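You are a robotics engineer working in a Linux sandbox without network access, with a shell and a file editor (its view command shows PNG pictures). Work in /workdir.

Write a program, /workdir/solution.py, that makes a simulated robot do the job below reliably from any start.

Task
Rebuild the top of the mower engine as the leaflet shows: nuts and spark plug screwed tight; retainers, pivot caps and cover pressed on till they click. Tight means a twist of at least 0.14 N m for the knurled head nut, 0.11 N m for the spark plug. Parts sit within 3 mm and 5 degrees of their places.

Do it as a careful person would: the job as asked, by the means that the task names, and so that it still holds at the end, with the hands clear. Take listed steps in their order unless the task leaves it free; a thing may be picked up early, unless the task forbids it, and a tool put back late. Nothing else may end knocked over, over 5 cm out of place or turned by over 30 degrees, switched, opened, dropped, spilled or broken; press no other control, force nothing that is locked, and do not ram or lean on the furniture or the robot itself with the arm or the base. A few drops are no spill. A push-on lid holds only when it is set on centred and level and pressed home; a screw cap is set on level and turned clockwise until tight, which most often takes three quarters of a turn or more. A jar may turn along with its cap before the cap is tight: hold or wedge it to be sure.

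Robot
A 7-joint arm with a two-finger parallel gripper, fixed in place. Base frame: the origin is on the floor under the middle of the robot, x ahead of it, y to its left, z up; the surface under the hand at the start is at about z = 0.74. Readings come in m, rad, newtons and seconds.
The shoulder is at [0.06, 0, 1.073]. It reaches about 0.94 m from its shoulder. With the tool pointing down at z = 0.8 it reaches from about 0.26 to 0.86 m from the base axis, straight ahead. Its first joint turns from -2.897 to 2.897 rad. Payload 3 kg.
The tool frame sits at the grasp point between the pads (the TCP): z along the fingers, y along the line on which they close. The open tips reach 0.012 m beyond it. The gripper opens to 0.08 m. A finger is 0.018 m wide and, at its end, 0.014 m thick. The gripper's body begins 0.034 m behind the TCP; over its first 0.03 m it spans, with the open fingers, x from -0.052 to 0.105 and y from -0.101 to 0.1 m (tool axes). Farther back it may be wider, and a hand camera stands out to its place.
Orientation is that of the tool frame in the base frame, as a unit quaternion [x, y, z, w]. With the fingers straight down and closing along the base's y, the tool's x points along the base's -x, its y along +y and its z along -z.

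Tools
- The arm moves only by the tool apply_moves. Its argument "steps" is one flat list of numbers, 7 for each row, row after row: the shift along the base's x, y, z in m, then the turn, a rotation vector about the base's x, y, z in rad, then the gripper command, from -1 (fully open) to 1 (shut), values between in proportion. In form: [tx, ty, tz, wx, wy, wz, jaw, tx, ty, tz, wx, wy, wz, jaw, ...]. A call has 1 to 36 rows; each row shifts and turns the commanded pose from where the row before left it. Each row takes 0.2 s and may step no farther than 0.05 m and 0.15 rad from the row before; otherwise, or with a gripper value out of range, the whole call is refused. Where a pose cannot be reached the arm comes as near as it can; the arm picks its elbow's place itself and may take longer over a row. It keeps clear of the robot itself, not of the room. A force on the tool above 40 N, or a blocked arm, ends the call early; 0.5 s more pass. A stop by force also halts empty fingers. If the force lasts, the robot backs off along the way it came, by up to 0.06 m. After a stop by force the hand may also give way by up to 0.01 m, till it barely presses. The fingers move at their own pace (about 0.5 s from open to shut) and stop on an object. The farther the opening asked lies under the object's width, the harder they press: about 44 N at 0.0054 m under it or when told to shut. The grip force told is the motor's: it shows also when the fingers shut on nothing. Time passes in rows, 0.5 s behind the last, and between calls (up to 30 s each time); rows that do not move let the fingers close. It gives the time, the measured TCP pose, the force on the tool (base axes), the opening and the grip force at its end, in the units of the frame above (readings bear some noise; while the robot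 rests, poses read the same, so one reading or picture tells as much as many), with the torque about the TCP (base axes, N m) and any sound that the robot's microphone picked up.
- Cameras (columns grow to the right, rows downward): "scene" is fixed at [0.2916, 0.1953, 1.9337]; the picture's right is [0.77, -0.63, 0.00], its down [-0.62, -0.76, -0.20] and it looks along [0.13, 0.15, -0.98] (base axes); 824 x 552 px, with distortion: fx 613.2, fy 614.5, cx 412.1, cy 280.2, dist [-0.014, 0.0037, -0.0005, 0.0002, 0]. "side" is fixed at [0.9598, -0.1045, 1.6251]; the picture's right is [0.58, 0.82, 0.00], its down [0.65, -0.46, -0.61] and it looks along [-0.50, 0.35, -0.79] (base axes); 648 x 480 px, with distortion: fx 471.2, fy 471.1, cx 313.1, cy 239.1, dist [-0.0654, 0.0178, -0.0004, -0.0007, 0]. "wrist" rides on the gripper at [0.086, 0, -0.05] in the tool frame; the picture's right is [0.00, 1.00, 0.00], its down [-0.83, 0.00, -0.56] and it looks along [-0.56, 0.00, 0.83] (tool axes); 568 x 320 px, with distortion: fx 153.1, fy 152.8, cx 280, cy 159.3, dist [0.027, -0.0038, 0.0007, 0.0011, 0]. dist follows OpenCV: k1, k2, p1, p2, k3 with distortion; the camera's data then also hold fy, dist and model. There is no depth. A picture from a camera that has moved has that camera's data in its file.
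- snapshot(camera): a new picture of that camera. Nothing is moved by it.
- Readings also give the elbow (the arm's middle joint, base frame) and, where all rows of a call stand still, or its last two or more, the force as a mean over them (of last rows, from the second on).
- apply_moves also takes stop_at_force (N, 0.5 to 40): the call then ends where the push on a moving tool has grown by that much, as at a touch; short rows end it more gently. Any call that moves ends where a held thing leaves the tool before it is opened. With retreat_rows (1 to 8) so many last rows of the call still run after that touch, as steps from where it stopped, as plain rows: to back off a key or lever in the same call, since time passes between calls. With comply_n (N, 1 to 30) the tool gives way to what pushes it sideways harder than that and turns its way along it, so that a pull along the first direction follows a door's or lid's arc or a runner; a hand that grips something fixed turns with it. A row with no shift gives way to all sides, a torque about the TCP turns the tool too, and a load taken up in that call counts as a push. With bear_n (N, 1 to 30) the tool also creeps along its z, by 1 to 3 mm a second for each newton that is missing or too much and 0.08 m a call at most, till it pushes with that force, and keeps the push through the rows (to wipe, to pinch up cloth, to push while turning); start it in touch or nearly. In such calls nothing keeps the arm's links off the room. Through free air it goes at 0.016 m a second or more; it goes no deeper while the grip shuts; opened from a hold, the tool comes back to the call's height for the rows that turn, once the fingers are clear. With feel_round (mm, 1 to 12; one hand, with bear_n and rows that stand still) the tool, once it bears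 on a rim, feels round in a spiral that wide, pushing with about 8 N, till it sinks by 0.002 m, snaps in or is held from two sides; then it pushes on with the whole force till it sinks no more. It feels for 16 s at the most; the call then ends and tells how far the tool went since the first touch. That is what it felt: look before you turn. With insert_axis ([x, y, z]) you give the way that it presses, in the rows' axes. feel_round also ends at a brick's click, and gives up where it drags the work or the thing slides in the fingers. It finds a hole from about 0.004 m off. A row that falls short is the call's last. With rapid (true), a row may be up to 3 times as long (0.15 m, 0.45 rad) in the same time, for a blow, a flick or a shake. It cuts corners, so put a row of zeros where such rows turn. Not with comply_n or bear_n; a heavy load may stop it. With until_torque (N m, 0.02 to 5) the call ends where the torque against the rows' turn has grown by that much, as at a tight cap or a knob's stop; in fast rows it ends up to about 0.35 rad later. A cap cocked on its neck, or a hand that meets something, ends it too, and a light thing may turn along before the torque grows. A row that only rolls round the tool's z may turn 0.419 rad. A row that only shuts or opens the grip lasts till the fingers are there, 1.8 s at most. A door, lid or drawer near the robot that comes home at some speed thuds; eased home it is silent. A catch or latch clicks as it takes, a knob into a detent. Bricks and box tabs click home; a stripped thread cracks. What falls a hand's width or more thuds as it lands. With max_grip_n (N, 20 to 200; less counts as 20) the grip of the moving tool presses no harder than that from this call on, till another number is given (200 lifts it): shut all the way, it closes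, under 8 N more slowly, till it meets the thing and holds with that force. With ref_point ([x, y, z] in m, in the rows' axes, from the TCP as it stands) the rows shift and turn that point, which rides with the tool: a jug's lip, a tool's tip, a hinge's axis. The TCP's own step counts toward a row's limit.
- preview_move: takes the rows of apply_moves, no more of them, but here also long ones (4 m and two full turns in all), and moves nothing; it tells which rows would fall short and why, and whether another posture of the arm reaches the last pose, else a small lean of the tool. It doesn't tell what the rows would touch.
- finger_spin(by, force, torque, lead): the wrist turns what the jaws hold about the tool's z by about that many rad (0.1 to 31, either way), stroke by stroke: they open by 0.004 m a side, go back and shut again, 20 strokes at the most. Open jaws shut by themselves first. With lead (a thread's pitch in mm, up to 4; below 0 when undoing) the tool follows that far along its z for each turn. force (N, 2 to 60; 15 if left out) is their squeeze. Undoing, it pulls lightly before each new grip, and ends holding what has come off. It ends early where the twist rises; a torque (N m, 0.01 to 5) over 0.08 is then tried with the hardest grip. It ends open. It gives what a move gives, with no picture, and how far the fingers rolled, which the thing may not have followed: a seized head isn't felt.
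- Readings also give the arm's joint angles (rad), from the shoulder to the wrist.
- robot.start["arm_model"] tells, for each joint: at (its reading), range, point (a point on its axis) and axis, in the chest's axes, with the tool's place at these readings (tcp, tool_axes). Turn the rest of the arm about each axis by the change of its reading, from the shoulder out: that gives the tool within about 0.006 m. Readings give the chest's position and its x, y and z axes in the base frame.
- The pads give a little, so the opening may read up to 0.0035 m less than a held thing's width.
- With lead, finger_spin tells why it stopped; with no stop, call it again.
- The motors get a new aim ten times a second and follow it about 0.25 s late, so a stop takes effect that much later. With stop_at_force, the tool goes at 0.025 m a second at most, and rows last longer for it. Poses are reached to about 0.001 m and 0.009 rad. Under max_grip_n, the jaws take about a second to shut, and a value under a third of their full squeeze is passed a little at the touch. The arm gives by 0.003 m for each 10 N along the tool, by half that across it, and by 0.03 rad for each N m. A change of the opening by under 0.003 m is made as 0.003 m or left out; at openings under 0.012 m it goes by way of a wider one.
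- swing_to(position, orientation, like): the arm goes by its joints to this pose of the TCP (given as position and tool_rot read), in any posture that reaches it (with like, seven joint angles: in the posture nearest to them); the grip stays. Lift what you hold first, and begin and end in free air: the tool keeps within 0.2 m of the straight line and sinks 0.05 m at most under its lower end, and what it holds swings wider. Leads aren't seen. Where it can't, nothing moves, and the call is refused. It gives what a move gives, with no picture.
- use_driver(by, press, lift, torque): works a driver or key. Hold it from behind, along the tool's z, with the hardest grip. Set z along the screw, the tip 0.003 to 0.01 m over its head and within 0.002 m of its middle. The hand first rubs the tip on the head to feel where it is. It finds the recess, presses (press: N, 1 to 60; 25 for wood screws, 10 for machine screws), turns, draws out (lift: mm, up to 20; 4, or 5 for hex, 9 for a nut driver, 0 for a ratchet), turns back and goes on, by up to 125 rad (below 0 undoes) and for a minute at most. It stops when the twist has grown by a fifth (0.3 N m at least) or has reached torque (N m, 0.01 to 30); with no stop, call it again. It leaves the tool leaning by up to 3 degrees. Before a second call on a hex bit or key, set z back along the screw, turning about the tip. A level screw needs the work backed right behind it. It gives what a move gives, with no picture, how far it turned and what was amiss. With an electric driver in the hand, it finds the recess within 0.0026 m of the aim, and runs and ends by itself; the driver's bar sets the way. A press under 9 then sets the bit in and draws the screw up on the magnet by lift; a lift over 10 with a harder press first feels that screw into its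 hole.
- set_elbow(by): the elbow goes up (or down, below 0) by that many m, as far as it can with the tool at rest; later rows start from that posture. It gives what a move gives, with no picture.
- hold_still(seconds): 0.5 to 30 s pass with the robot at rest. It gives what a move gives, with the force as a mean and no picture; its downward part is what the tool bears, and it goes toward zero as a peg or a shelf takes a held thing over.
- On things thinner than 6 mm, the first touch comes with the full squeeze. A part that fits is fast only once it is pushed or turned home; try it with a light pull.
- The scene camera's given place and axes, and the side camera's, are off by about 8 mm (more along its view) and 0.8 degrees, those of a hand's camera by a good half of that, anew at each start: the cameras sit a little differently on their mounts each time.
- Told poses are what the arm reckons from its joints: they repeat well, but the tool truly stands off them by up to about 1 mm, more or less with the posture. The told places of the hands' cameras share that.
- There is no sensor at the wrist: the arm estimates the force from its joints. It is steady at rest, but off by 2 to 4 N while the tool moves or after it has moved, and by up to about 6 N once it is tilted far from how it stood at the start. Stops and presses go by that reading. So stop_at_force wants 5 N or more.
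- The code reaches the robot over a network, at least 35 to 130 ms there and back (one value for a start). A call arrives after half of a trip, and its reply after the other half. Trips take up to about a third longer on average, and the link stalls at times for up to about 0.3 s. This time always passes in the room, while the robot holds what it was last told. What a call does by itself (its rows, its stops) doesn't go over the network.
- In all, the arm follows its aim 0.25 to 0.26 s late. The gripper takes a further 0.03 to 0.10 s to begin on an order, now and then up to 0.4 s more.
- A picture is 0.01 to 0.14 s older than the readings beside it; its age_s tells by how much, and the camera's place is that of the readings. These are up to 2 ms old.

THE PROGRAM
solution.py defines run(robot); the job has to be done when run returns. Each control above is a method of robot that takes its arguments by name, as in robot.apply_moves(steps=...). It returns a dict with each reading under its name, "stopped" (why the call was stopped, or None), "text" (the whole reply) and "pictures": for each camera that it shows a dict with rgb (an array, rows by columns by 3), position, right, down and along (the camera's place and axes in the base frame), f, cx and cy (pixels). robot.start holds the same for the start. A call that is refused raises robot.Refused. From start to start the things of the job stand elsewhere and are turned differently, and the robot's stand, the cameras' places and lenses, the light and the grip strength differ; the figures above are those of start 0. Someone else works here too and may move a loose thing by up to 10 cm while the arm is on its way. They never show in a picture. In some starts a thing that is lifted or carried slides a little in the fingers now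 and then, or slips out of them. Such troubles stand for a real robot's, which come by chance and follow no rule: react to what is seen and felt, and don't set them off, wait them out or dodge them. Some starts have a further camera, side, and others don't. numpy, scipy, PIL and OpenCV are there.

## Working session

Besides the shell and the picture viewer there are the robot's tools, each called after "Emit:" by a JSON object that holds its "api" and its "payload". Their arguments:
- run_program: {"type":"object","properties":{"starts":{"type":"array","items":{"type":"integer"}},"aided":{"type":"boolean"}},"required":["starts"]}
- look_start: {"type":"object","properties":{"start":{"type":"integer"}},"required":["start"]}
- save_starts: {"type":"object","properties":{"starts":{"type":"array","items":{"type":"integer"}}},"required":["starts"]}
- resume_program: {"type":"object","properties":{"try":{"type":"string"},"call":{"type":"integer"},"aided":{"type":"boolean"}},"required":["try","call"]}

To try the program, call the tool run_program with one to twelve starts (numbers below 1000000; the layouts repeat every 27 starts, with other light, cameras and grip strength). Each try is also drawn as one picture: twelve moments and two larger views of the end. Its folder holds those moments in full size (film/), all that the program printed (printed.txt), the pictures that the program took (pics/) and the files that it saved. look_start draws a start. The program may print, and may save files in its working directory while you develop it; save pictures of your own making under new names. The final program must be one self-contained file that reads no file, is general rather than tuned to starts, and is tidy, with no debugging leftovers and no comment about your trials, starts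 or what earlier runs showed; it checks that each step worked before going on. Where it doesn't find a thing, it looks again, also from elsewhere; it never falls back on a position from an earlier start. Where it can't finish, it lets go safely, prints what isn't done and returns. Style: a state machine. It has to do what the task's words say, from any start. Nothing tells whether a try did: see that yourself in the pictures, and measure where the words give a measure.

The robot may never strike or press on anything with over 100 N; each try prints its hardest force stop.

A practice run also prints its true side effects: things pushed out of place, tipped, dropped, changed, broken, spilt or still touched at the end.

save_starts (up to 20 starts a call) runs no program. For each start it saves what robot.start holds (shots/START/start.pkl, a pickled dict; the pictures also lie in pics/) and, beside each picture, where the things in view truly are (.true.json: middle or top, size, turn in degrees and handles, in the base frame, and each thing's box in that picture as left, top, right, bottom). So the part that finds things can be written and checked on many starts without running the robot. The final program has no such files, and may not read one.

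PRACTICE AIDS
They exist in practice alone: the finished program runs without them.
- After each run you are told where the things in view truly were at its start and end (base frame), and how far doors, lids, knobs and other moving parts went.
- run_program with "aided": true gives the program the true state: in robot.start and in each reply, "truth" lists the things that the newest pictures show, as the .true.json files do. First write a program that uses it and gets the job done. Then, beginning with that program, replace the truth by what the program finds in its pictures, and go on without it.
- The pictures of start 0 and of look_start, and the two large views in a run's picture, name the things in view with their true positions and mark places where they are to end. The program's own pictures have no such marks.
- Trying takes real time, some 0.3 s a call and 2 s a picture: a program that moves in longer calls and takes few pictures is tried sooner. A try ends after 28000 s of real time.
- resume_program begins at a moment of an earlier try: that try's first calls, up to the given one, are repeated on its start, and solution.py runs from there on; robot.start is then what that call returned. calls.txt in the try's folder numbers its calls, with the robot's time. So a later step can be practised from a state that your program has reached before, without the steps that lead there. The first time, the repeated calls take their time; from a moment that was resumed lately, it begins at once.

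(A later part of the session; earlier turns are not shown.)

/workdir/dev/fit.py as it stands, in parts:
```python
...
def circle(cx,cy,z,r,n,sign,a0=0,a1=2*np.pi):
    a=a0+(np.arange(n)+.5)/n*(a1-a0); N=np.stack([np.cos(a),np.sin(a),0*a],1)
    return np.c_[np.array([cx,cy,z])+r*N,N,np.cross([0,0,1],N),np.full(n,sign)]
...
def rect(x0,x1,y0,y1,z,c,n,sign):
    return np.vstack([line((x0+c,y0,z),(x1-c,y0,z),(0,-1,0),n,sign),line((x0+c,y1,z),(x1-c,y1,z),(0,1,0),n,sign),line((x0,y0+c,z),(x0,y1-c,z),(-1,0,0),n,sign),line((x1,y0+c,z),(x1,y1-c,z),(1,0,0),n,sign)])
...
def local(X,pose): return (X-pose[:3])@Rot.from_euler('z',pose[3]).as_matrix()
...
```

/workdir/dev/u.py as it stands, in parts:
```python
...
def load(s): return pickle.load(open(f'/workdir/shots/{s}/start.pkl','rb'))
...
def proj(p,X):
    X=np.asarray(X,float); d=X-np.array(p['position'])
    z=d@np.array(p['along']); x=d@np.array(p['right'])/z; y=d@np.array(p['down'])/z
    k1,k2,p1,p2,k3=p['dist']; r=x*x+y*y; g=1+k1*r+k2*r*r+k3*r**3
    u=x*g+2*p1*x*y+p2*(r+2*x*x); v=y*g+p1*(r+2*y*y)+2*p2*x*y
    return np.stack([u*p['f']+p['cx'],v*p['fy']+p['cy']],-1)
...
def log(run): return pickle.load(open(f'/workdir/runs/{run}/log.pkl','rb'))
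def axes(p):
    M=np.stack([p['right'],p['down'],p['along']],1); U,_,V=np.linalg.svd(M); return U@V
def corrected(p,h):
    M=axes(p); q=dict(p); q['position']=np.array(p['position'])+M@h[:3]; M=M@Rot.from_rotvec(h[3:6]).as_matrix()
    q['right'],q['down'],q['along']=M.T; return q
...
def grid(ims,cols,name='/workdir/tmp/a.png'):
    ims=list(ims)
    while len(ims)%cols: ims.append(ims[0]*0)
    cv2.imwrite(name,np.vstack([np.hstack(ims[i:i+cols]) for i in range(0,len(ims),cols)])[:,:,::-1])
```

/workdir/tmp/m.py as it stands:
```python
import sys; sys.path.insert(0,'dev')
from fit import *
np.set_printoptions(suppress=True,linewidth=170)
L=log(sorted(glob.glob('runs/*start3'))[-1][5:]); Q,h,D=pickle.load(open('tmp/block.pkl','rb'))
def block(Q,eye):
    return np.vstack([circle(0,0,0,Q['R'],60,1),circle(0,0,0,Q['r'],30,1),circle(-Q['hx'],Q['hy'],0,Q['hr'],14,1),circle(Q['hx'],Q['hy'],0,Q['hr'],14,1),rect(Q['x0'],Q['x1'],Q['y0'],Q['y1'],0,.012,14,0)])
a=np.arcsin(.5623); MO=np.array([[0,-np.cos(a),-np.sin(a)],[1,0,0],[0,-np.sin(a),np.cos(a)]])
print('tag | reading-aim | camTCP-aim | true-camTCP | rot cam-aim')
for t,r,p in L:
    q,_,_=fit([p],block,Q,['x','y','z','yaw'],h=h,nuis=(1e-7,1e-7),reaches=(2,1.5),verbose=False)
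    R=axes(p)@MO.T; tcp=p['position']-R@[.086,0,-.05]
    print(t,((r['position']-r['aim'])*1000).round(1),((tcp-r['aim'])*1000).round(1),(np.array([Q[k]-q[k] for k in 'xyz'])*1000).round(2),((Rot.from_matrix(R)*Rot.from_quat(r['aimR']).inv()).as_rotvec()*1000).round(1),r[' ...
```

```bash
cd /workdir; python3 tmp/m.py
```

```text
tag | reading-aim | camTCP-aim | true-camTCP | rot cam-aim
a [ 0.1  0.2 -0.3] [-0.8  0.3  0.3] [-0.01 -0.04 -0.12] [ 2.1 -0.7  1.4] [-1.0, 1.6, 0.6]
h [ 0.1  0.2 -0.2] [-0.8  0.3  0.4] [ 0.03 -0.03 -0.13] [ 2.4 -0.9  1.4] [-1.0, 1.5, 0.5]
a [ 0.6  0.  -0.1] [-0.3 -0.   0.2] [ 0.   -0.1  -0.27] [ 2.3 -0.5  1.4] [-0.1, 1.3, 0.6]
a [ 1.  -0.2  0.2] [-0.1 -0.3  0.3] [ 0.06 -0.07 -0.03] [ 2.9 -1.1  1.1] [-0.1, 1.5, 1.2]
a [ 0.3 -0.5 -0.5] [-0.3 -0.4 -0.3] [ 0.02 -0.1  -0.01] [ 2.4 -0.8  1.3] [0.7, 1.5, 0.6]
h [ 0.3 -0.5 -0.4] [-0.3 -0.4 -0.1] [-0.05 -0.17  0.1 ] [ 2.5 -0.8  1.3] [0.8, 1.5, 0.6]
a [-0.1  0.1  0.1] [-1.1 -0.1  0.2] [ 0.   -0.03  0.2 ] [ 2.  -0.9  1.6] [0.0, 2.0, 0.4]
a [ 0.   0.1 -0.5] [-0.8  0.3 -0. ] [ 0.07 -0.15 -0.19] [ 2.1 -0.6  1.2] [-0.2, 2.0, 0.9]
a [ 0.   0.1 -0.1] [-0.9  0.1  0.3] [ 0.07 -0.15  0.03] [ 2.5 -0.6  1. ] [0.1, 1.7, 1.3]
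h [-0.1  0.2  0.1] [-1.   0.1  0.4] [ 0.11 -0.12 -0.05] [ 2.7 -0.9  1.2] [0.1, 1.7, 1.5]
a [-0.1 -0.1 -0.1] [-0.9  0.   0.3] [ 0.02 -0.23 -0.07] [ 2.5 -0.8  1.6] [-0.5, 1.6, 0.5]
a [ 0.3  0.2 -0.4] [-0.5  0.1 -0.2] [-0.04  0.14  0.14] [ 2.4 -0.7  1.6] [-0.7, 1.9, 1.0]
a [-0.2 -0.1 -0.5] [-1.4 -0.1 -0. ] [ 0.19  0.02 -0.28] [ 2.4 -0.8  1.3] [0.3, 2.7, 0.6]
h [-0.1 -0.  -0.3] [-1.3  0.   0.2] [ 0.11 -0.11 -0.15] [ 2.7 -1.   1.4] [0.2, 2.6, 0.5]
a [ 0.2 -0.2  0.1] [-0.7  0.1  0.3] [ 0.06 -0.28 -0.1 ] [ 2.4 -0.7  1. ] [0.5, 2.3, 0.3]
a [-0.3  0.2  0.5] [-1.2 -0.1  0.8] [ 0.08  0.06 -0.14] [ 2.  -0.8  1.4] [0.3, 1.2, 0.6]
b [ 0.2  0.3 -0. ] [-0.8  0.4  0.3] [0.07 0.04 0.05] [ 2.3 -0.8  1.1] [0.6, 1.6, 0.3]
b [ 0.4 -0.4 -0.5] [-0.3 -0.3 -0.1] [-0.14 -0.09  0.08] [ 2.1 -1.   1.6] [0.5, 1.2, 0.2]
b [ 0.3 -0.4 -0.5] [-0.7 -0.4 -0.3] [0.02 0.13 0.23] [ 2.4 -0.5  1.4] [-0.2, 2.1, -0.2]
b [ 0.7 -0.1  0.1] [-0.2 -0.1  0.4] [ 0.03 -0.01 -0.2 ] [ 2.8 -1.1  1.5] [2.3, 1.4, 0.4]
b [ 0.1 -0.7 -0.5] [-0.7 -0.3 -0.1] [ 0.12 -0.13 -0.11] [ 2.3 -0.6  0.9] [0.0, 1.5, 0.5]
b [ 0.   0.1 -0.4] [-0.8  0.2  0.3] [ 0.09 -0.15 -0.25] [ 2.3 -0.8  1.4] [0.6, 0.9, 0.7]
b [ 0.3 -0.4  0.2] [-0.5 -0.6  0.6] [ 0.    0.12 -0.09] [ 2.2 -0.6  1.2] [0.4, 0.6, 0.1]
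b [ 0.5 -0.2  0.1] [-0.2 -0.   0.2] [-0.07 -0.08 -0.13] [ 2.4 -1.1  1.3] [-0.3, 0.5, -0.5]
b [ 0.2  0.7 -1. ] [-0.5  0.5 -0.5] [-0.35 -0.12  0.21] [ 1.9 -1.   1.5] [1.8, 0.8, -0.1]
b [ 0.1  0.1 -0. ] [-0.9 -0.1  0.6] [ 0.11  0.03 -0.13] [ 2.5 -0.9  1.1] [0.1, 2.4, 0.3]
b [ 0.1 -0.3  0.4] [-0.4 -0.3  0.7] [-0.22 -0.09 -0.2 ] [ 2.7 -1.   1.5] [0.9, 1.7, -0.7]
b [ 0.4 -0.1 -0.1] [-0.4 -0.   0.3] [-0.14 -0.09 -0.12] [ 2.4 -1.   1. ] [-0.8, 2.8, 0.2]
c [ 0.3 -0.7 -0.2] [-0.4 -0.6  0.2] [-0.03 -0.04 -0.06] [ 2.4 -0.9  1. ] [0.9, 0.9, 1.0]
c [ 0.  -0.6 -0.1] [-0.8 -0.6  0.3] [ 0.11 -0.09 -0.04] [ 2.4 -0.8  1.1] [0.0, 0.6, -0.1]
c [-0.1  0.5 -0.2] [-0.7  0.6  0.1] [-0.08 -0.29  0.01] [ 2.5 -1.1  1.4] [0.0, 0.3, 0.8]
c [ 0.8 -0.4 -0. ] [-0.  -0.2  0.4] [-0.07 -0.28 -0.03] [ 2.4 -1.   1.3] [0.5, 0.2, 1.1]
c [-0.1  0.1 -0.3] [-0.7  0.4  0. ] [-0.08 -0.28 -0.  ] [ 2.4 -1.   1.4] [1.1, 1.8, 0.3]
c [ 0.5  0.5 -0.1] [-0.3  0.1  0.5] [-0.03  0.18 -0.12] [ 2.1 -1.   1.2] [0.7, 0.8, 0.2]
c [ 0.2  0.2 -0.1] [-0.8  0.1  0.3] [ 0.1   0.08 -0.03] [ 2.3 -0.8  1.2] [1.2, 1.4, -0.1]
c [ 0.4  0.  -0.1] [-0.7 -0.1 -0. ] [0.17 0.03 0.06] [ 2.1 -0.9  1.2] [0.1, 2.3, 0.2]
c [ 0.4 -0.1 -0.4] [-0.8 -0.2 -0.1] [ 0.25  0.01 -0.16] [ 2.3 -0.9  1.4] [0.2, 0.7, 1.1]
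c [ 0.3  0.  -0.2] [-0.8 -0.   0.1] [ 0.28 -0.04 -0.23] [ 2.4 -0.9  1.5] [0.7, 1.4, 0.7]
```

```bash
cd /workdir; cat > tmp/m.py <<'E'
import sys; sys.path.insert(0,'dev')
from fit import *
np.set_printoptions(suppress=True,linewidth=170)
a=np.arcsin(.5623); MO=np.array([[0,-np.cos(a),-np.sin(a)],[1,0,0],[0,-np.sin(a),np.cos(a)]])
for run in('005_start10','006_start3'):
    L=log(run); A=[];b=[];w=[]
    for t,r,p in L:
        R=axes(p)@MO.T; A.append(np.c_[R,np.eye(3)]); b.append(p['position']-r['position']); w.append((Rot.from_matrix(R)*Rot.from_quat(r['tool_rot']).inv()).as_rotvec())
    A=np.vstack(A); b=np.hstack(b); x=np.linalg.lstsq(A,b)[0]; print((x*1000).round(2),((A@x-b).reshape(-1,3).std(0)*1000).round(2),(np.mean(w,0)*1000).round(2),(np.std(w,0)*1000).round(2))
L=log('006_start3'); Q,h,D=pickle.load(open('tmp/block.pkl','rb'))
B=[p for t,r,p in L if t=='block']
def bd(Q,eye): return rect(Q['b0'],Q['b1'],Q['c0'],Q['c1'],Q['bz'],.005,14,0)
Q.update(b0=-.122,b1=.122,c0=-.088,c1=.108,bz=-.148)
pose=np.array([Q['x'],Q['y'],Q['z'],Q['yaw']])
def plane(p,o,u,v,half,size=620):
    a=(np.arange(size)-(size-1)/2)*2*half/size; s,t=np.meshgrid(a,-a)
    X=np.array(o)+s[...,None]*np.array(u)+t[...,None]*np.array(v)
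    X=X@Rot.from_euler('z',pose[3]).as_matrix().T+pose[:3]
    uv=proj(p,X).astype(np.float32); im=cv2.remap(p['rgb'],uv[...,0],uv[...,1],cv2.INTER_CUBIC)
    for k in np.arange(-.2,.21,.02):
        i=int(round(k/half*size/2+(size-1)/2)); 
        for j in np.arange(-.2,.21,.02): cv2.circle(im,(i,int(round(j/half*size/2+(size-1)/2))),2 if abs(k)>1e-6 and abs(j)>1e-6 else 3,(0,255,0) if abs(k)>1e-6 and abs(j)>1e-6 else (255,0,0),-1)
    return im
for i in (41,42,38,30,25,26): print(i,L[i][0],local(L[i][2]['position'],pose).round(3))
d=load(3)
ims=[plane(d['pictures']['scene'],(0,0,-.148),(1,0,0),(0,1,0),.15),plane(corrected(B[7],h),(0,0,-.148),(1,0,0),(0,1,0),.15),plane(corrected(B[4],h),(0,0,-.148),(1,0,0),(0,1,0),.15)]
ims+=[plane(corrected(L[41][2],h),(.08,0,-.08),(0,1,0),(0,0,1),.15),plane(d['pictures']['side'],(0,0,-.08),(1,0,0),(0,0,1),.15),plane(corrected(L[25][2],h),(-.08,0,-.08),(0,-1,0),(0,0,1),.15)]
print(local(d['pictures']['side']['position'],pose))
grid(ims,3)
E
python3 tmp/m.py
```

```text
[ 86.17   0.29 -50.55  -0.5   -0.39  -0.39] [0.17 0.34 0.2 ] [-1.41  0.    1.57] [1.03 1.19 1.51]
[ 86.19   0.12 -50.64  -0.68   0.02  -0.38] [0.13 0.17 0.17] [ 0.8  -0.93  1.25] [0.82 0.78 0.84]
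41 holder [ 0.193 -0.096  0.102]
42 holder [ 0.214 -0.033  0.072]
38 plug [ 0.151 -0.244 -0.058]
30 cover [-0.342 -0.127  0.001]
25 gasket [-0.18  -0.037  0.011]
26 gasket [-0.129  0.045  0.011]
[ 0.64884992 -0.69863495  0.6772297 ]
```

View /workdir/tmp/a.png

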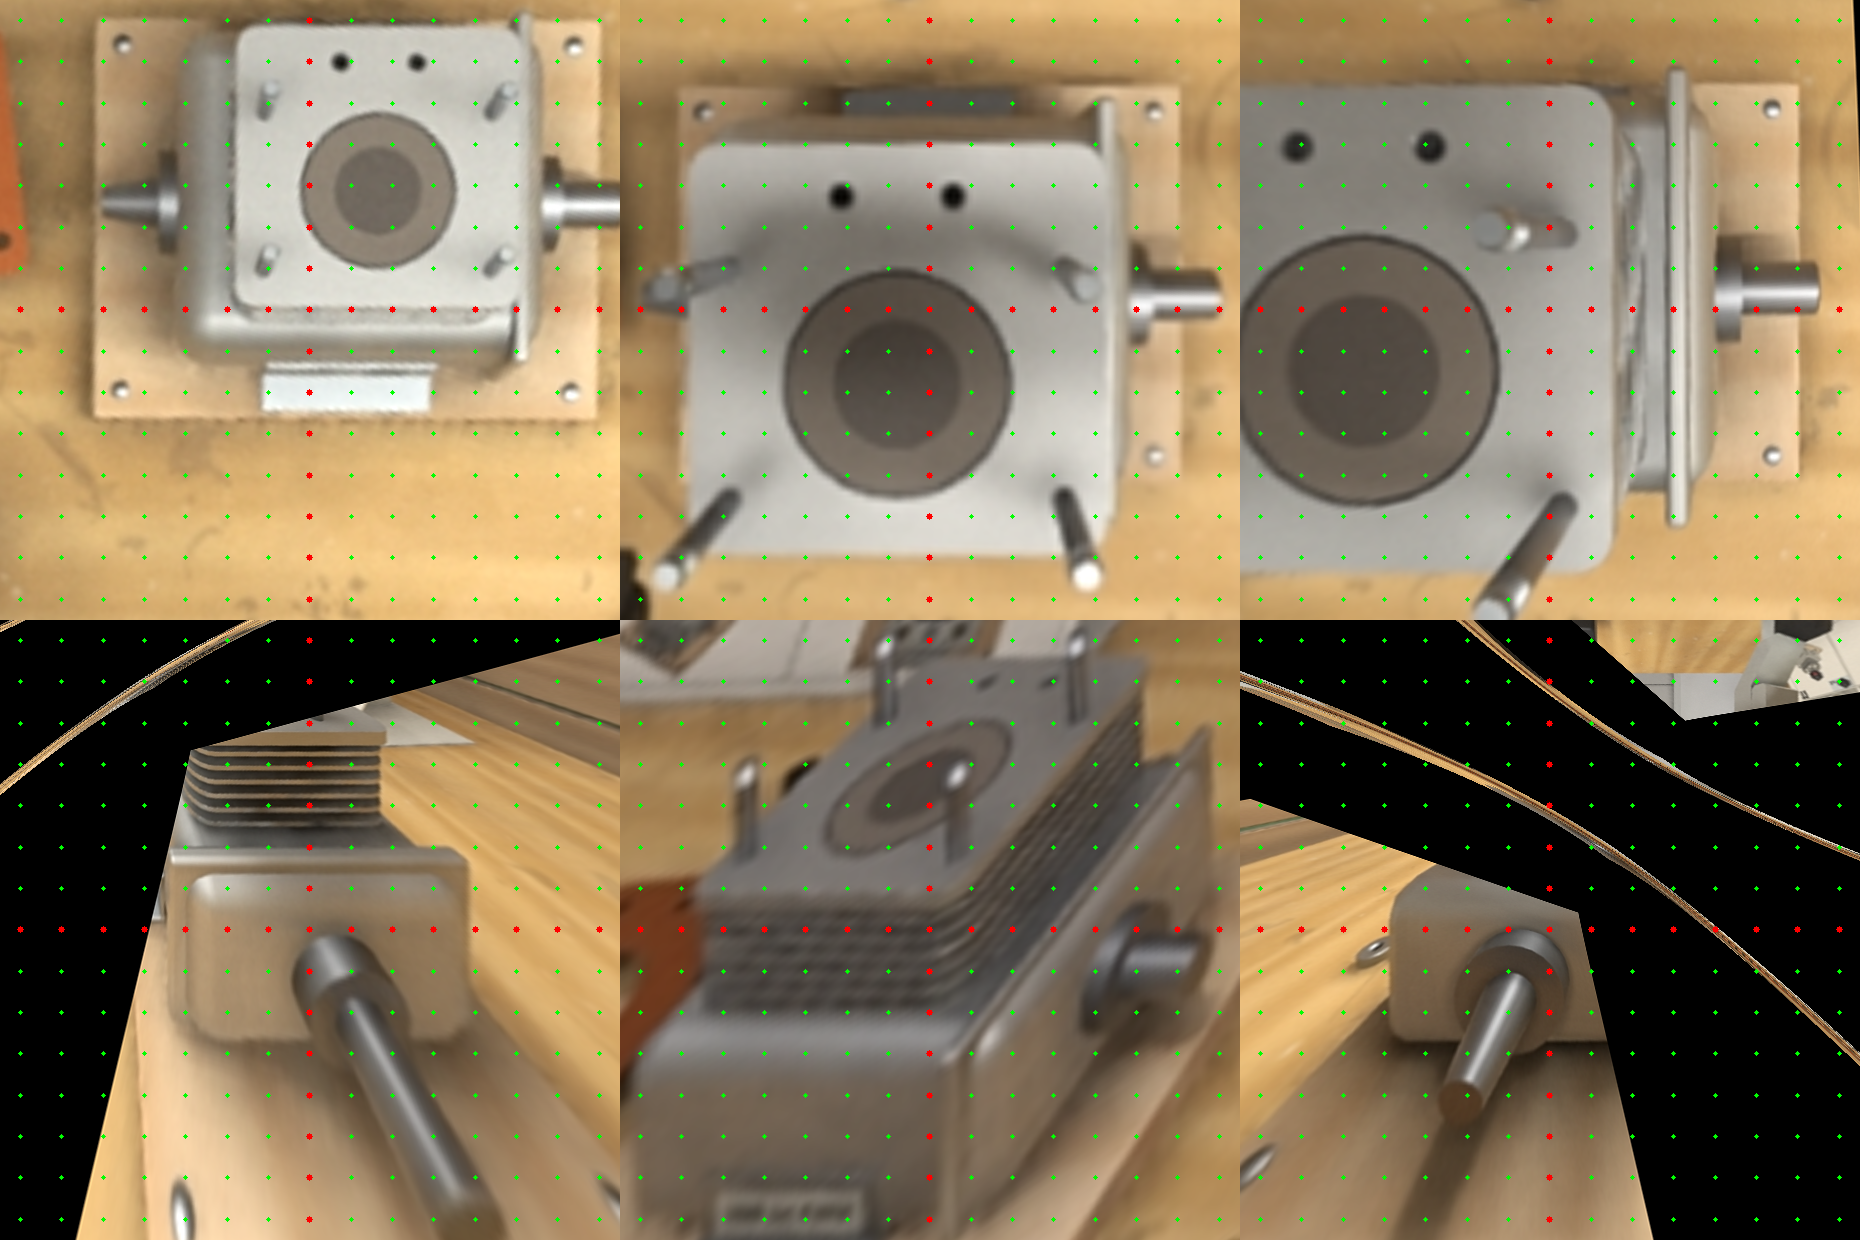

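```bash
cd /workdir; ls; ls dev tmp runs; cat dev/u.py; cat dev/fit.py; cat dev/base0.py; cat dev/show.py
```

```text
dev
pics
runs
shots
solution.py
start0
tmp
dev:
base0.py
fit.py
show.py
u.py

runs:
002_start1
004_start3
005_start10
006_start3
007_start3

tmp:
a.png
b.png
block.pkl
c.png
head.pkl
leaf.png
m.py
mont0.png
mont1.png
mont2.png
import pickle,cv2,numpy as np,json,glob
def load(s): return pickle.load(open(f'/workdir/shots/{s}/start.pkl','rb'))
def truth(s):
    T={}
    for f in glob.glob(f'/workdir/shots/{s}/pics/*.true.json'):
        for t in json.load(open(f))['things']: T[(t['name'],tuple(t['centre']))]=t
    return list(T.values())
def proj(p,X):
    X=np.asarray(X,float); d=X-np.array(p['position'])
    z=d@np.array(p['along']); x=d@np.array(p['right'])/z; y=d@np.array(p['down'])/z
    k1,k2,p1,p2,k3=p['dist']; r=x*x+y*y; g=1+k1*r+k2*r*r+k3*r**3
    u=x*g+2*p1*x*y+p2*(r+2*x*x); v=y*g+p1*(r+2*y*y)+2*p2*x*y
    return np.stack([u*p['f']+p['cx'],v*p['fy']+p['cy']],-1)
def ortho(p,c,half,res,z,interp=cv2.INTER_CUBIC):
    n=int(2*half/res); a=(np.arange(n)-(n-1)/2)*res
    X=np.stack(np.broadcast_arrays(c[0]-a[:,None],c[1]-a[None,:],z),-1)
    uv=proj(p,X).astype(np.float32)
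    return cv2.remap(p['rgb'],uv[...,0],uv[...,1],interp)
from scipy.spatial.transform import Rotation as Rot
def log(run): return pickle.load(open(f'/workdir/runs/{run}/log.pkl','rb'))
def axes(p):
    M=np.stack([p['right'],p['down'],p['along']],1); U,_,V=np.linalg.svd(M); return U@V
def corrected(p,h):
    M=axes(p); q=dict(p); q['position']=np.array(p['position'])+M@h[:3]; M=M@Rot.from_rotvec(h[3:6]).as_matrix()
    q['right'],q['down'],q['along']=M.T; return q
def undist(p,uv):
    K=np.array([[p['f'],0,p['cx']],[0,p['fy'],p['cy']],[0,0,1]])
    return cv2.undistortPointsIter(np.asarray(uv,float).reshape(-1,1,2),K,np.array(p['dist'],float),None,None,(3,30,1e-9)).reshape(-1,2)
def hit(p,uv,z):
    d=np.c_[undist(p,uv),np.ones(len(np.reshape(uv,(-1,2))))]@axes(p).T
    return p['position']+d*((z-p['position'][2])/d[:,2])[:,None]
def patch(p,c,yaw,half,res,z,interp=cv2.INTER_CUBIC):
    n=int(2*half/res); a=(np.arange(n)-(n-1)/2)*res
    u,v=np.meshgrid(a,-a); C,S=np.cos(yaw),np.sin(yaw)
    X=np.stack(np.broadcast_arrays(c[0]+C*u-S*v,c[1]+S*u+C*v,z),-1)
    uv=proj(p,X).astype(np.float32)
    return cv2.remap(p['rgb'],uv[...,0],uv[...,1],interp)
def grid(ims,cols,name='/workdir/tmp/a.png'):
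    ims=list(ims)
    while len(ims)%cols: ims.append(ims[0]*0)
    cv2.imwrite(name,np.vstack([np.hstack(ims[i:i+cols]) for i in range(0,len(ims),cols)])[:,:,::-1])
from u import *
from scipy.optimize import least_squares
def circle(cx,cy,z,r,n,sign,a0=0,a1=2*np.pi):
    a=a0+(np.arange(n)+.5)/n*(a1-a0); N=np.stack([np.cos(a),np.sin(a),0*a],1)
    return np.c_[np.array([cx,cy,z])+r*N,N,np.cross([0,0,1],N),np.full(n,sign)]
def line(a,b,N,n,sign):
    a=np.array(a,float);b=np.array(b,float); t=(np.arange(n)+.5)/n
    return np.c_[a+t[:,None]*(b-a),np.tile(N,(n,1)),np.tile((b-a)/np.linalg.norm(b-a),(n,1)),np.full(n,sign)]
def rect(x0,x1,y0,y1,z,c,n,sign):
    return np.vstack([line((x0+c,y0,z),(x1-c,y0,z),(0,-1,0),n,sign),line((x0+c,y1,z),(x1-c,y1,z),(0,1,0),n,sign),line((x0,y0+c,z),(x0,y1-c,z),(-1,0,0),n,sign),line((x1,y0+c,z),(x1,y1-c,z),(1,0,0),n,sign)])
def side(cx,cy,r,z0,z1,eye,n,sign,r1=None):
    r1=r if r1 is None else r1
    d=eye[:2]-[cx,cy]; L=np.hypot(*d); a=np.arctan2(d[1],d[0]); out=[]
    for s in (-1,1):
        b=a+s*np.arccos(min(r/L,.99)); N=np.array([np.cos(b),np.sin(b),0])
        out.append(line(np.array([cx,cy,z0])+r*N,np.array([cx,cy,z1])+r1*N,N,n,sign))
    return np.vstack(out)
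def world(C,pose):
    R=Rot.from_euler('z',pose[3]).as_matrix()
    return C[:,:3]@R.T+pose[:3],C[:,3:6]@R.T,C[:,6:9]@R.T
def local(X,pose): return (X-pose[:3])@Rot.from_euler('z',pose[3]).as_matrix()
def search(p,X,N,T,sign,reach):
    uv=proj(p,X); t=proj(p,X+T*1e-4)-uv; n=np.stack([-t[:,1],t[:,0]],1); n/=np.linalg.norm(n,axis=1)[:,None]+1e-12
    n*=np.sign(((proj(p,X+N*1e-4)-uv)*n).sum(1))[:,None]
    s=np.arange(-reach-1.5,reach+1.51,.25)
    q=(uv[:,None]+s[None,:,None]*n[:,None]).astype(np.float32)
    pr=cv2.remap(p['rgb'].astype(np.float32),q[...,0],q[...,1],cv2.INTER_CUBIC)
    from scipy.ndimage import gaussian_filter1d
    g=gaussian_filter1d(pr,1.6,axis=1,order=1)*4
    sc=np.where(sign[:,None]==0,np.linalg.norm(g,axis=2)/1.73,g.mean(2)*sign[:,None])[:,5:-5]; s=s[5:-5]
    k=sc.argmax(1); ok=(k>0)&(k<len(s)-1); k=k.clip(1,len(s)-2); i=np.arange(len(k))
    a,b,c=sc[i,k-1],sc[i,k],sc[i,k+1]; d=s[k]+.25*(.5*(a-c)/np.minimum(a-2*b+c,-1e-6)).clip(-1,1)
    ok&=(b>3)&(uv[:,0]>4)&(uv[:,0]<p['rgb'].shape[1]-5)&(uv[:,1]>4)&(uv[:,1]<p['rgb'].shape[0]-5)&((X-p['position'])@p['along']>.02)
    return uv+n*d[:,None],n,ok*np.minimum(b/12,1)
def fit(views,model,P,free,h=None,hfree=False,nuis=(.0003,.0005),reaches=(5,3,2,1.5,1.5),verbose=True):
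    P=dict(P); h=np.zeros(6) if h is None else np.array(h,float); nv=len(views); D=np.zeros((nv,6))
    def unpack(x):
        Q=dict(P); Q.update(zip(free,x[:len(free)])); return Q,x[len(free):len(free)+6],x[len(free)+6:].reshape(nv,6)
    def geo(Q,p):
        pose=np.array([Q['x'],Q['y'],Q['z'],Q['yaw']]); C=model(Q,local(p['position'],pose)); return (*world(C,pose),C[:,9])
    x=np.r_[[P[k] for k in free],h,D.ravel()]; h0=h.copy()
    for reach in reaches:
        Q,h,D=unpack(x); obs=[]
        for v,d in zip(views,D):
            p=corrected(v,h+d); obs.append(search(p,*geo(Q,p),reach))
        def rv(x,i):
            Q,h,D=unpack(x); p=corrected(views[i],h+D[i]); e,n,w=obs[i]
            return ((proj(p,geo(Q,p)[0])-e)*n).sum(1)
        for it in range(4):
            H=np.zeros((len(x),)*2); g=np.zeros(len(x)); rs=[]
            for i in range(nv):
                r=rv(x,i); rs.append(r); idx=list(range(len(free)+6)); J=[]
                for j in idx:
                    y=x.copy(); y[j]+=1e-6; J.append((rv(y,i)-r)/1e-6)
                J=np.array(J+J[-6:]).T; idx+=list(range(len(free)+6+6*i,len(free)+12+6*i))
                w=obs[i][2]/(1+(r/(.15*reach))**2)**2/.3**2
                H[np.ix_(idx,idx)]+=J.T@(J*w[:,None]); g[idx]+=J.T@(w*r)
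            sig=np.r_[np.full(len(free),.05),np.full(6,.01 if hfree else 1e-8),np.tile(np.repeat(nuis,3),nv)]
            x0=np.r_[x[:len(free)],h0,np.zeros(6*nv)]
            H+=np.diag(1/sig**2); x=x-np.linalg.solve(H,g+(x-x0)/sig**2)
    Q,h,D=unpack(x); sd=np.sqrt(np.diag(np.linalg.inv(H)))
    if verbose:
        print({k:(round(Q[k]*1000,2),round(s*1000,2)) if k!='yaw' else round(np.degrees(Q[k]),2) for k,s in zip(free,sd)}.__repr__().replace('np.float64',''))
        print('h',(h*1000).round(2),(sd[len(free):len(free)+6]*1000).round(2))
        print('med res',[round(float(np.median(abs(r[o[2]>0]))),2) for r,o in zip(rs,obs)])
    return Q,h,D
def overlay(views,model,Q,h,D,half=.07,size=460,c=(0,0,0)):
    ims=[]; pose=np.array([Q['x'],Q['y'],Q['z'],Q['yaw']])
    for v,d in zip(views,D):
        p=corrected(v,h+d); cw=world(np.r_[c,np.zeros(6)][None],pose)[0][0]
        eye=cw-p['position']; dist=np.linalg.norm(eye); az=eye/dist; ax=np.cross(az,[0,0,1.]); ax/=np.linalg.norm(ax); ay=np.cross(az,ax)
        a=(np.arange(size)-(size-1)/2)*2*half/size; u,w=np.meshgrid(a,a)
        uv=proj(p,cw+u[...,None]*ax+w[...,None]*ay).astype(np.float32)
        im=cv2.remap(p['rgb'],uv[...,0],uv[...,1],cv2.INTER_CUBIC)
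        if model:
            X=world(model(Q,local(p['position'],pose)),pose)[0]-p['position']
            for q in np.stack([X@ax,X@ay],1)/(X@az)[:,None]*dist*size/2/half+(size-1)/2: cv2.circle(im,tuple(int(t*16) for t in q),12,(255,0,0),-1,cv2.LINE_AA,4)
        ims.append(im)
    return ims
import numpy as np, pickle, time, os
from scipy.spatial.transform import Rotation as Rot
LOG=[]
def tool(yaw,pitch=0.):
    return (Rot.from_euler('z',yaw)*Rot.from_euler('y',-pitch)*Rot.from_quat([0,1,0,0]))
class A:
    def __init__(s,robot):
        s.r=robot; s.last=robot.start; s.jaw=-1
        s.p=np.array(s.last['position']); s.R=Rot.from_quat(s.last['tool_rot'])
    def rep(s,tag):
        e=np.array(s.last['position'])-s.p; er=(Rot.from_quat(s.last['tool_rot'])*s.R.inv()).as_rotvec()
        print(tag,s.last['position'],np.round(e*1000,1),np.round(er*1000,0),s.last['stopped'],s.last['ft_force'],s.last['finger_gap'],s.last['time'],s.last['joint angles'])
    def move(s,p,R=None,still=1,step=.045,**kw):
        R=s.R if R is None else R
        d=np.array(p)-s.p; w=(R*s.R.inv()).as_rotvec()
        n=int(max(1,np.ceil(np.linalg.norm(d)/step),np.ceil(np.linalg.norm(w)/.14)))
        s.last=s.r.apply_moves(steps=[float(v) for v in list(np.r_[d/n,w/n,s.jaw])*n+[0,0,0,0,0,0,s.jaw]*still],**kw)
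        s.p=np.array(p,float); s.R=R; s.rep('move')
        if np.linalg.norm(np.array(s.last['position'])-s.p)>.005 or s.last['stopped']:
            print(s.last['text']); s.p=np.array(s.last['position']); s.R=Rot.from_quat(s.last['tool_rot'])
    def snap(s,tag,cam='wrist'):
        r=s.r.snapshot(camera=cam)
        p=r['pictures'][cam]
        LOG.append((tag,{k:v for k,v in s.last.items() if k!='pictures'},dict(p)))
        return r
import sys,pickle,cv2,numpy as np
# usage: show.py run tag|indices scale cols
L=pickle.load(open(f'/workdir/runs/{sys.argv[1]}/log.pkl','rb'))
sel=sys.argv[2].split(','); sc=float(sys.argv[3]) if len(sys.argv)>3 else 1.7; cols=int(sys.argv[4]) if len(sys.argv)>4 else 2
ims=[]
for i,(tag,r,p) in enumerate(L):
    if tag in sel or str(i) in sel or sel==['all']:
        im=cv2.resize(p['rgb'][:,:,::-1],(int(568*sc),int(320*sc)),interpolation=cv2.INTER_CUBIC)
        cv2.putText(im,f'{i} {tag}',(5,20),0,.7,(0,255,255),2); ims.append(im)
while len(ims)%cols: ims.append(ims[0]*0)
cv2.imwrite('/workdir/tmp/a.png',np.vstack([np.hstack(ims[i:i+cols]) for i in range(0,len(ims),cols)]))
```

```bash
cd /workdir; python dev/show.py 006_start3 28,30,36,37,41,42 1.5 2; cat shots/3/pics/*scene*.true.json | head -c 3000
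```

```text
{"time_s": 0.0, "things": [{"name": "copper head gasket", "centre": [0.325, 0.631, 0.755], "size": [0.12, 0.118, 0.002], "yaw": -38.0, "tilt": 0, "foot_top_z": [0.754, 0.755], "box": [276, 223, 360, 306]}, {"name": "cylinder head", "centre": [0.169, 0.53, 0.78], "size": [0.132, 0.118, 0.08], "yaw": 110.0, "tilt": 0, "foot_top_z": [0.74, 0.82], "box": [287, 330, 365, 405]}, {"name": "push rod", "centre": [0.677, 0.316, 0.808], "size": [0.006, 0.006, 0.126], "yaw": -46.0, "tilt": 2, "foot_top_z": [0.745, 0.871], "box": [558, 154, 577, 175]}, {"name": "valve spring", "centre": [0.6, 0.103, 0.75], "size": [0.021, 0.021, 0.02], "yaw": 57.0, "tilt": 0, "foot_top_z": [0.74, 0.76], "box": [639, 259, 653, 270]}, {"name": "rocker arm", "centre": [0.244, 0.834, 0.745], "size": [0.016, 0.066, 0.01], "yaw": 172.0, "tilt": 0, "foot_top_z": [0.74, 0.75], "box": [185, 241, 217, 267]}, {"name": "push rod", "centre": [0.712, 0.277, 0.808], "size": [0.006, 0.006, 0.126], "yaw": -46.0, "tilt": 2, "foot_top_z": [0.745, 0.871], "box": [586, 147, 606, 167]}, {"name": "valve spring", "centre": [0.673, 0.481, 0.75], "size": [0.021, 0.021, 0.02], "yaw": -108.0, "tilt": 0, "foot_top_z": [0.74, 0.76], "box": [473, 132, 484, 144]}, {"name": "rocker arm", "centre": [0.407, 0.706, 0.745], "size": [0.016, 0.066, 0.01], "yaw": 1.0, "tilt": 0, "foot_top_z": [0.74, 0.75], "box": [288, 197, 322, 218]}, {"name": "knurled head nut", "centre": [0.539, 0.266, 0.749], "size": [0.02, 0.02, 0.018], "yaw": -26.0, "tilt": 0, "foot_top_z": [0.74, 0.758], "box": [544, 248, 556, 260]}, {"name": "knurled head nut", "centre": [0.514, 0.223, 0.749], "size": [0.02, 0.02, 0.018], "yaw": 132.0, "tilt": 0, "foot_top_z": [0.74, 0.758], "box": [560, 271, 572, 283]}, {"name": "knurled head nut", "centre": [0.703, -0.018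, 0.749], "size": [0.02, 0.02, 0.018], "yaw": 86.0, "tilt": 0, "foot_top_z": [0.74, 0.758], "box": [722, 240, 736, 251]}, {"name": "knurled head nut", "centre": [0.553, 0.21, 0.749], "size": [0.02, 0.02, 0.018], "yaw": 41.0, "tilt": 0, "foot_top_z": [0.74, 0.758], "box": [575, 255, 587, 267]}, {"name": "spark plug", "centre": [0.45, 0.205, 0.75], "size": [0.023, 0.02, 0.07], "yaw": -124.0, "tilt": 90, "foot_top_z": [0.74, 0.76], "box": [542, 299, 578, 322]}, {"name": "spring retainer", "centre": [0.557, 0.576, 0.744], "size": [0.021, 0.021, 0.008], "yaw": 118.0, "tilt": 0, "foot_top_z": [0.74, 0.748], "box": [399, 164, 410, 175]}, {"name": "spring retainer", "centre": [0.755, 0.442, 0.744], "size": [0.021, 0.021, 0.008], "yaw": 97.0, "tilt": 0, "foot_top_z": [0.74, 0.748], "box": [511, 105, 522, 117]}, {"name": "red pivot cap", "centre": [0.589, 0.148, 0.748], "size": [0.015, 0.015, 0.016], "yaw": 51.0, "tilt": 0, "foot_top_z": [0.74, 0.755], "box": [616, 255, 626, 263]}]}
```

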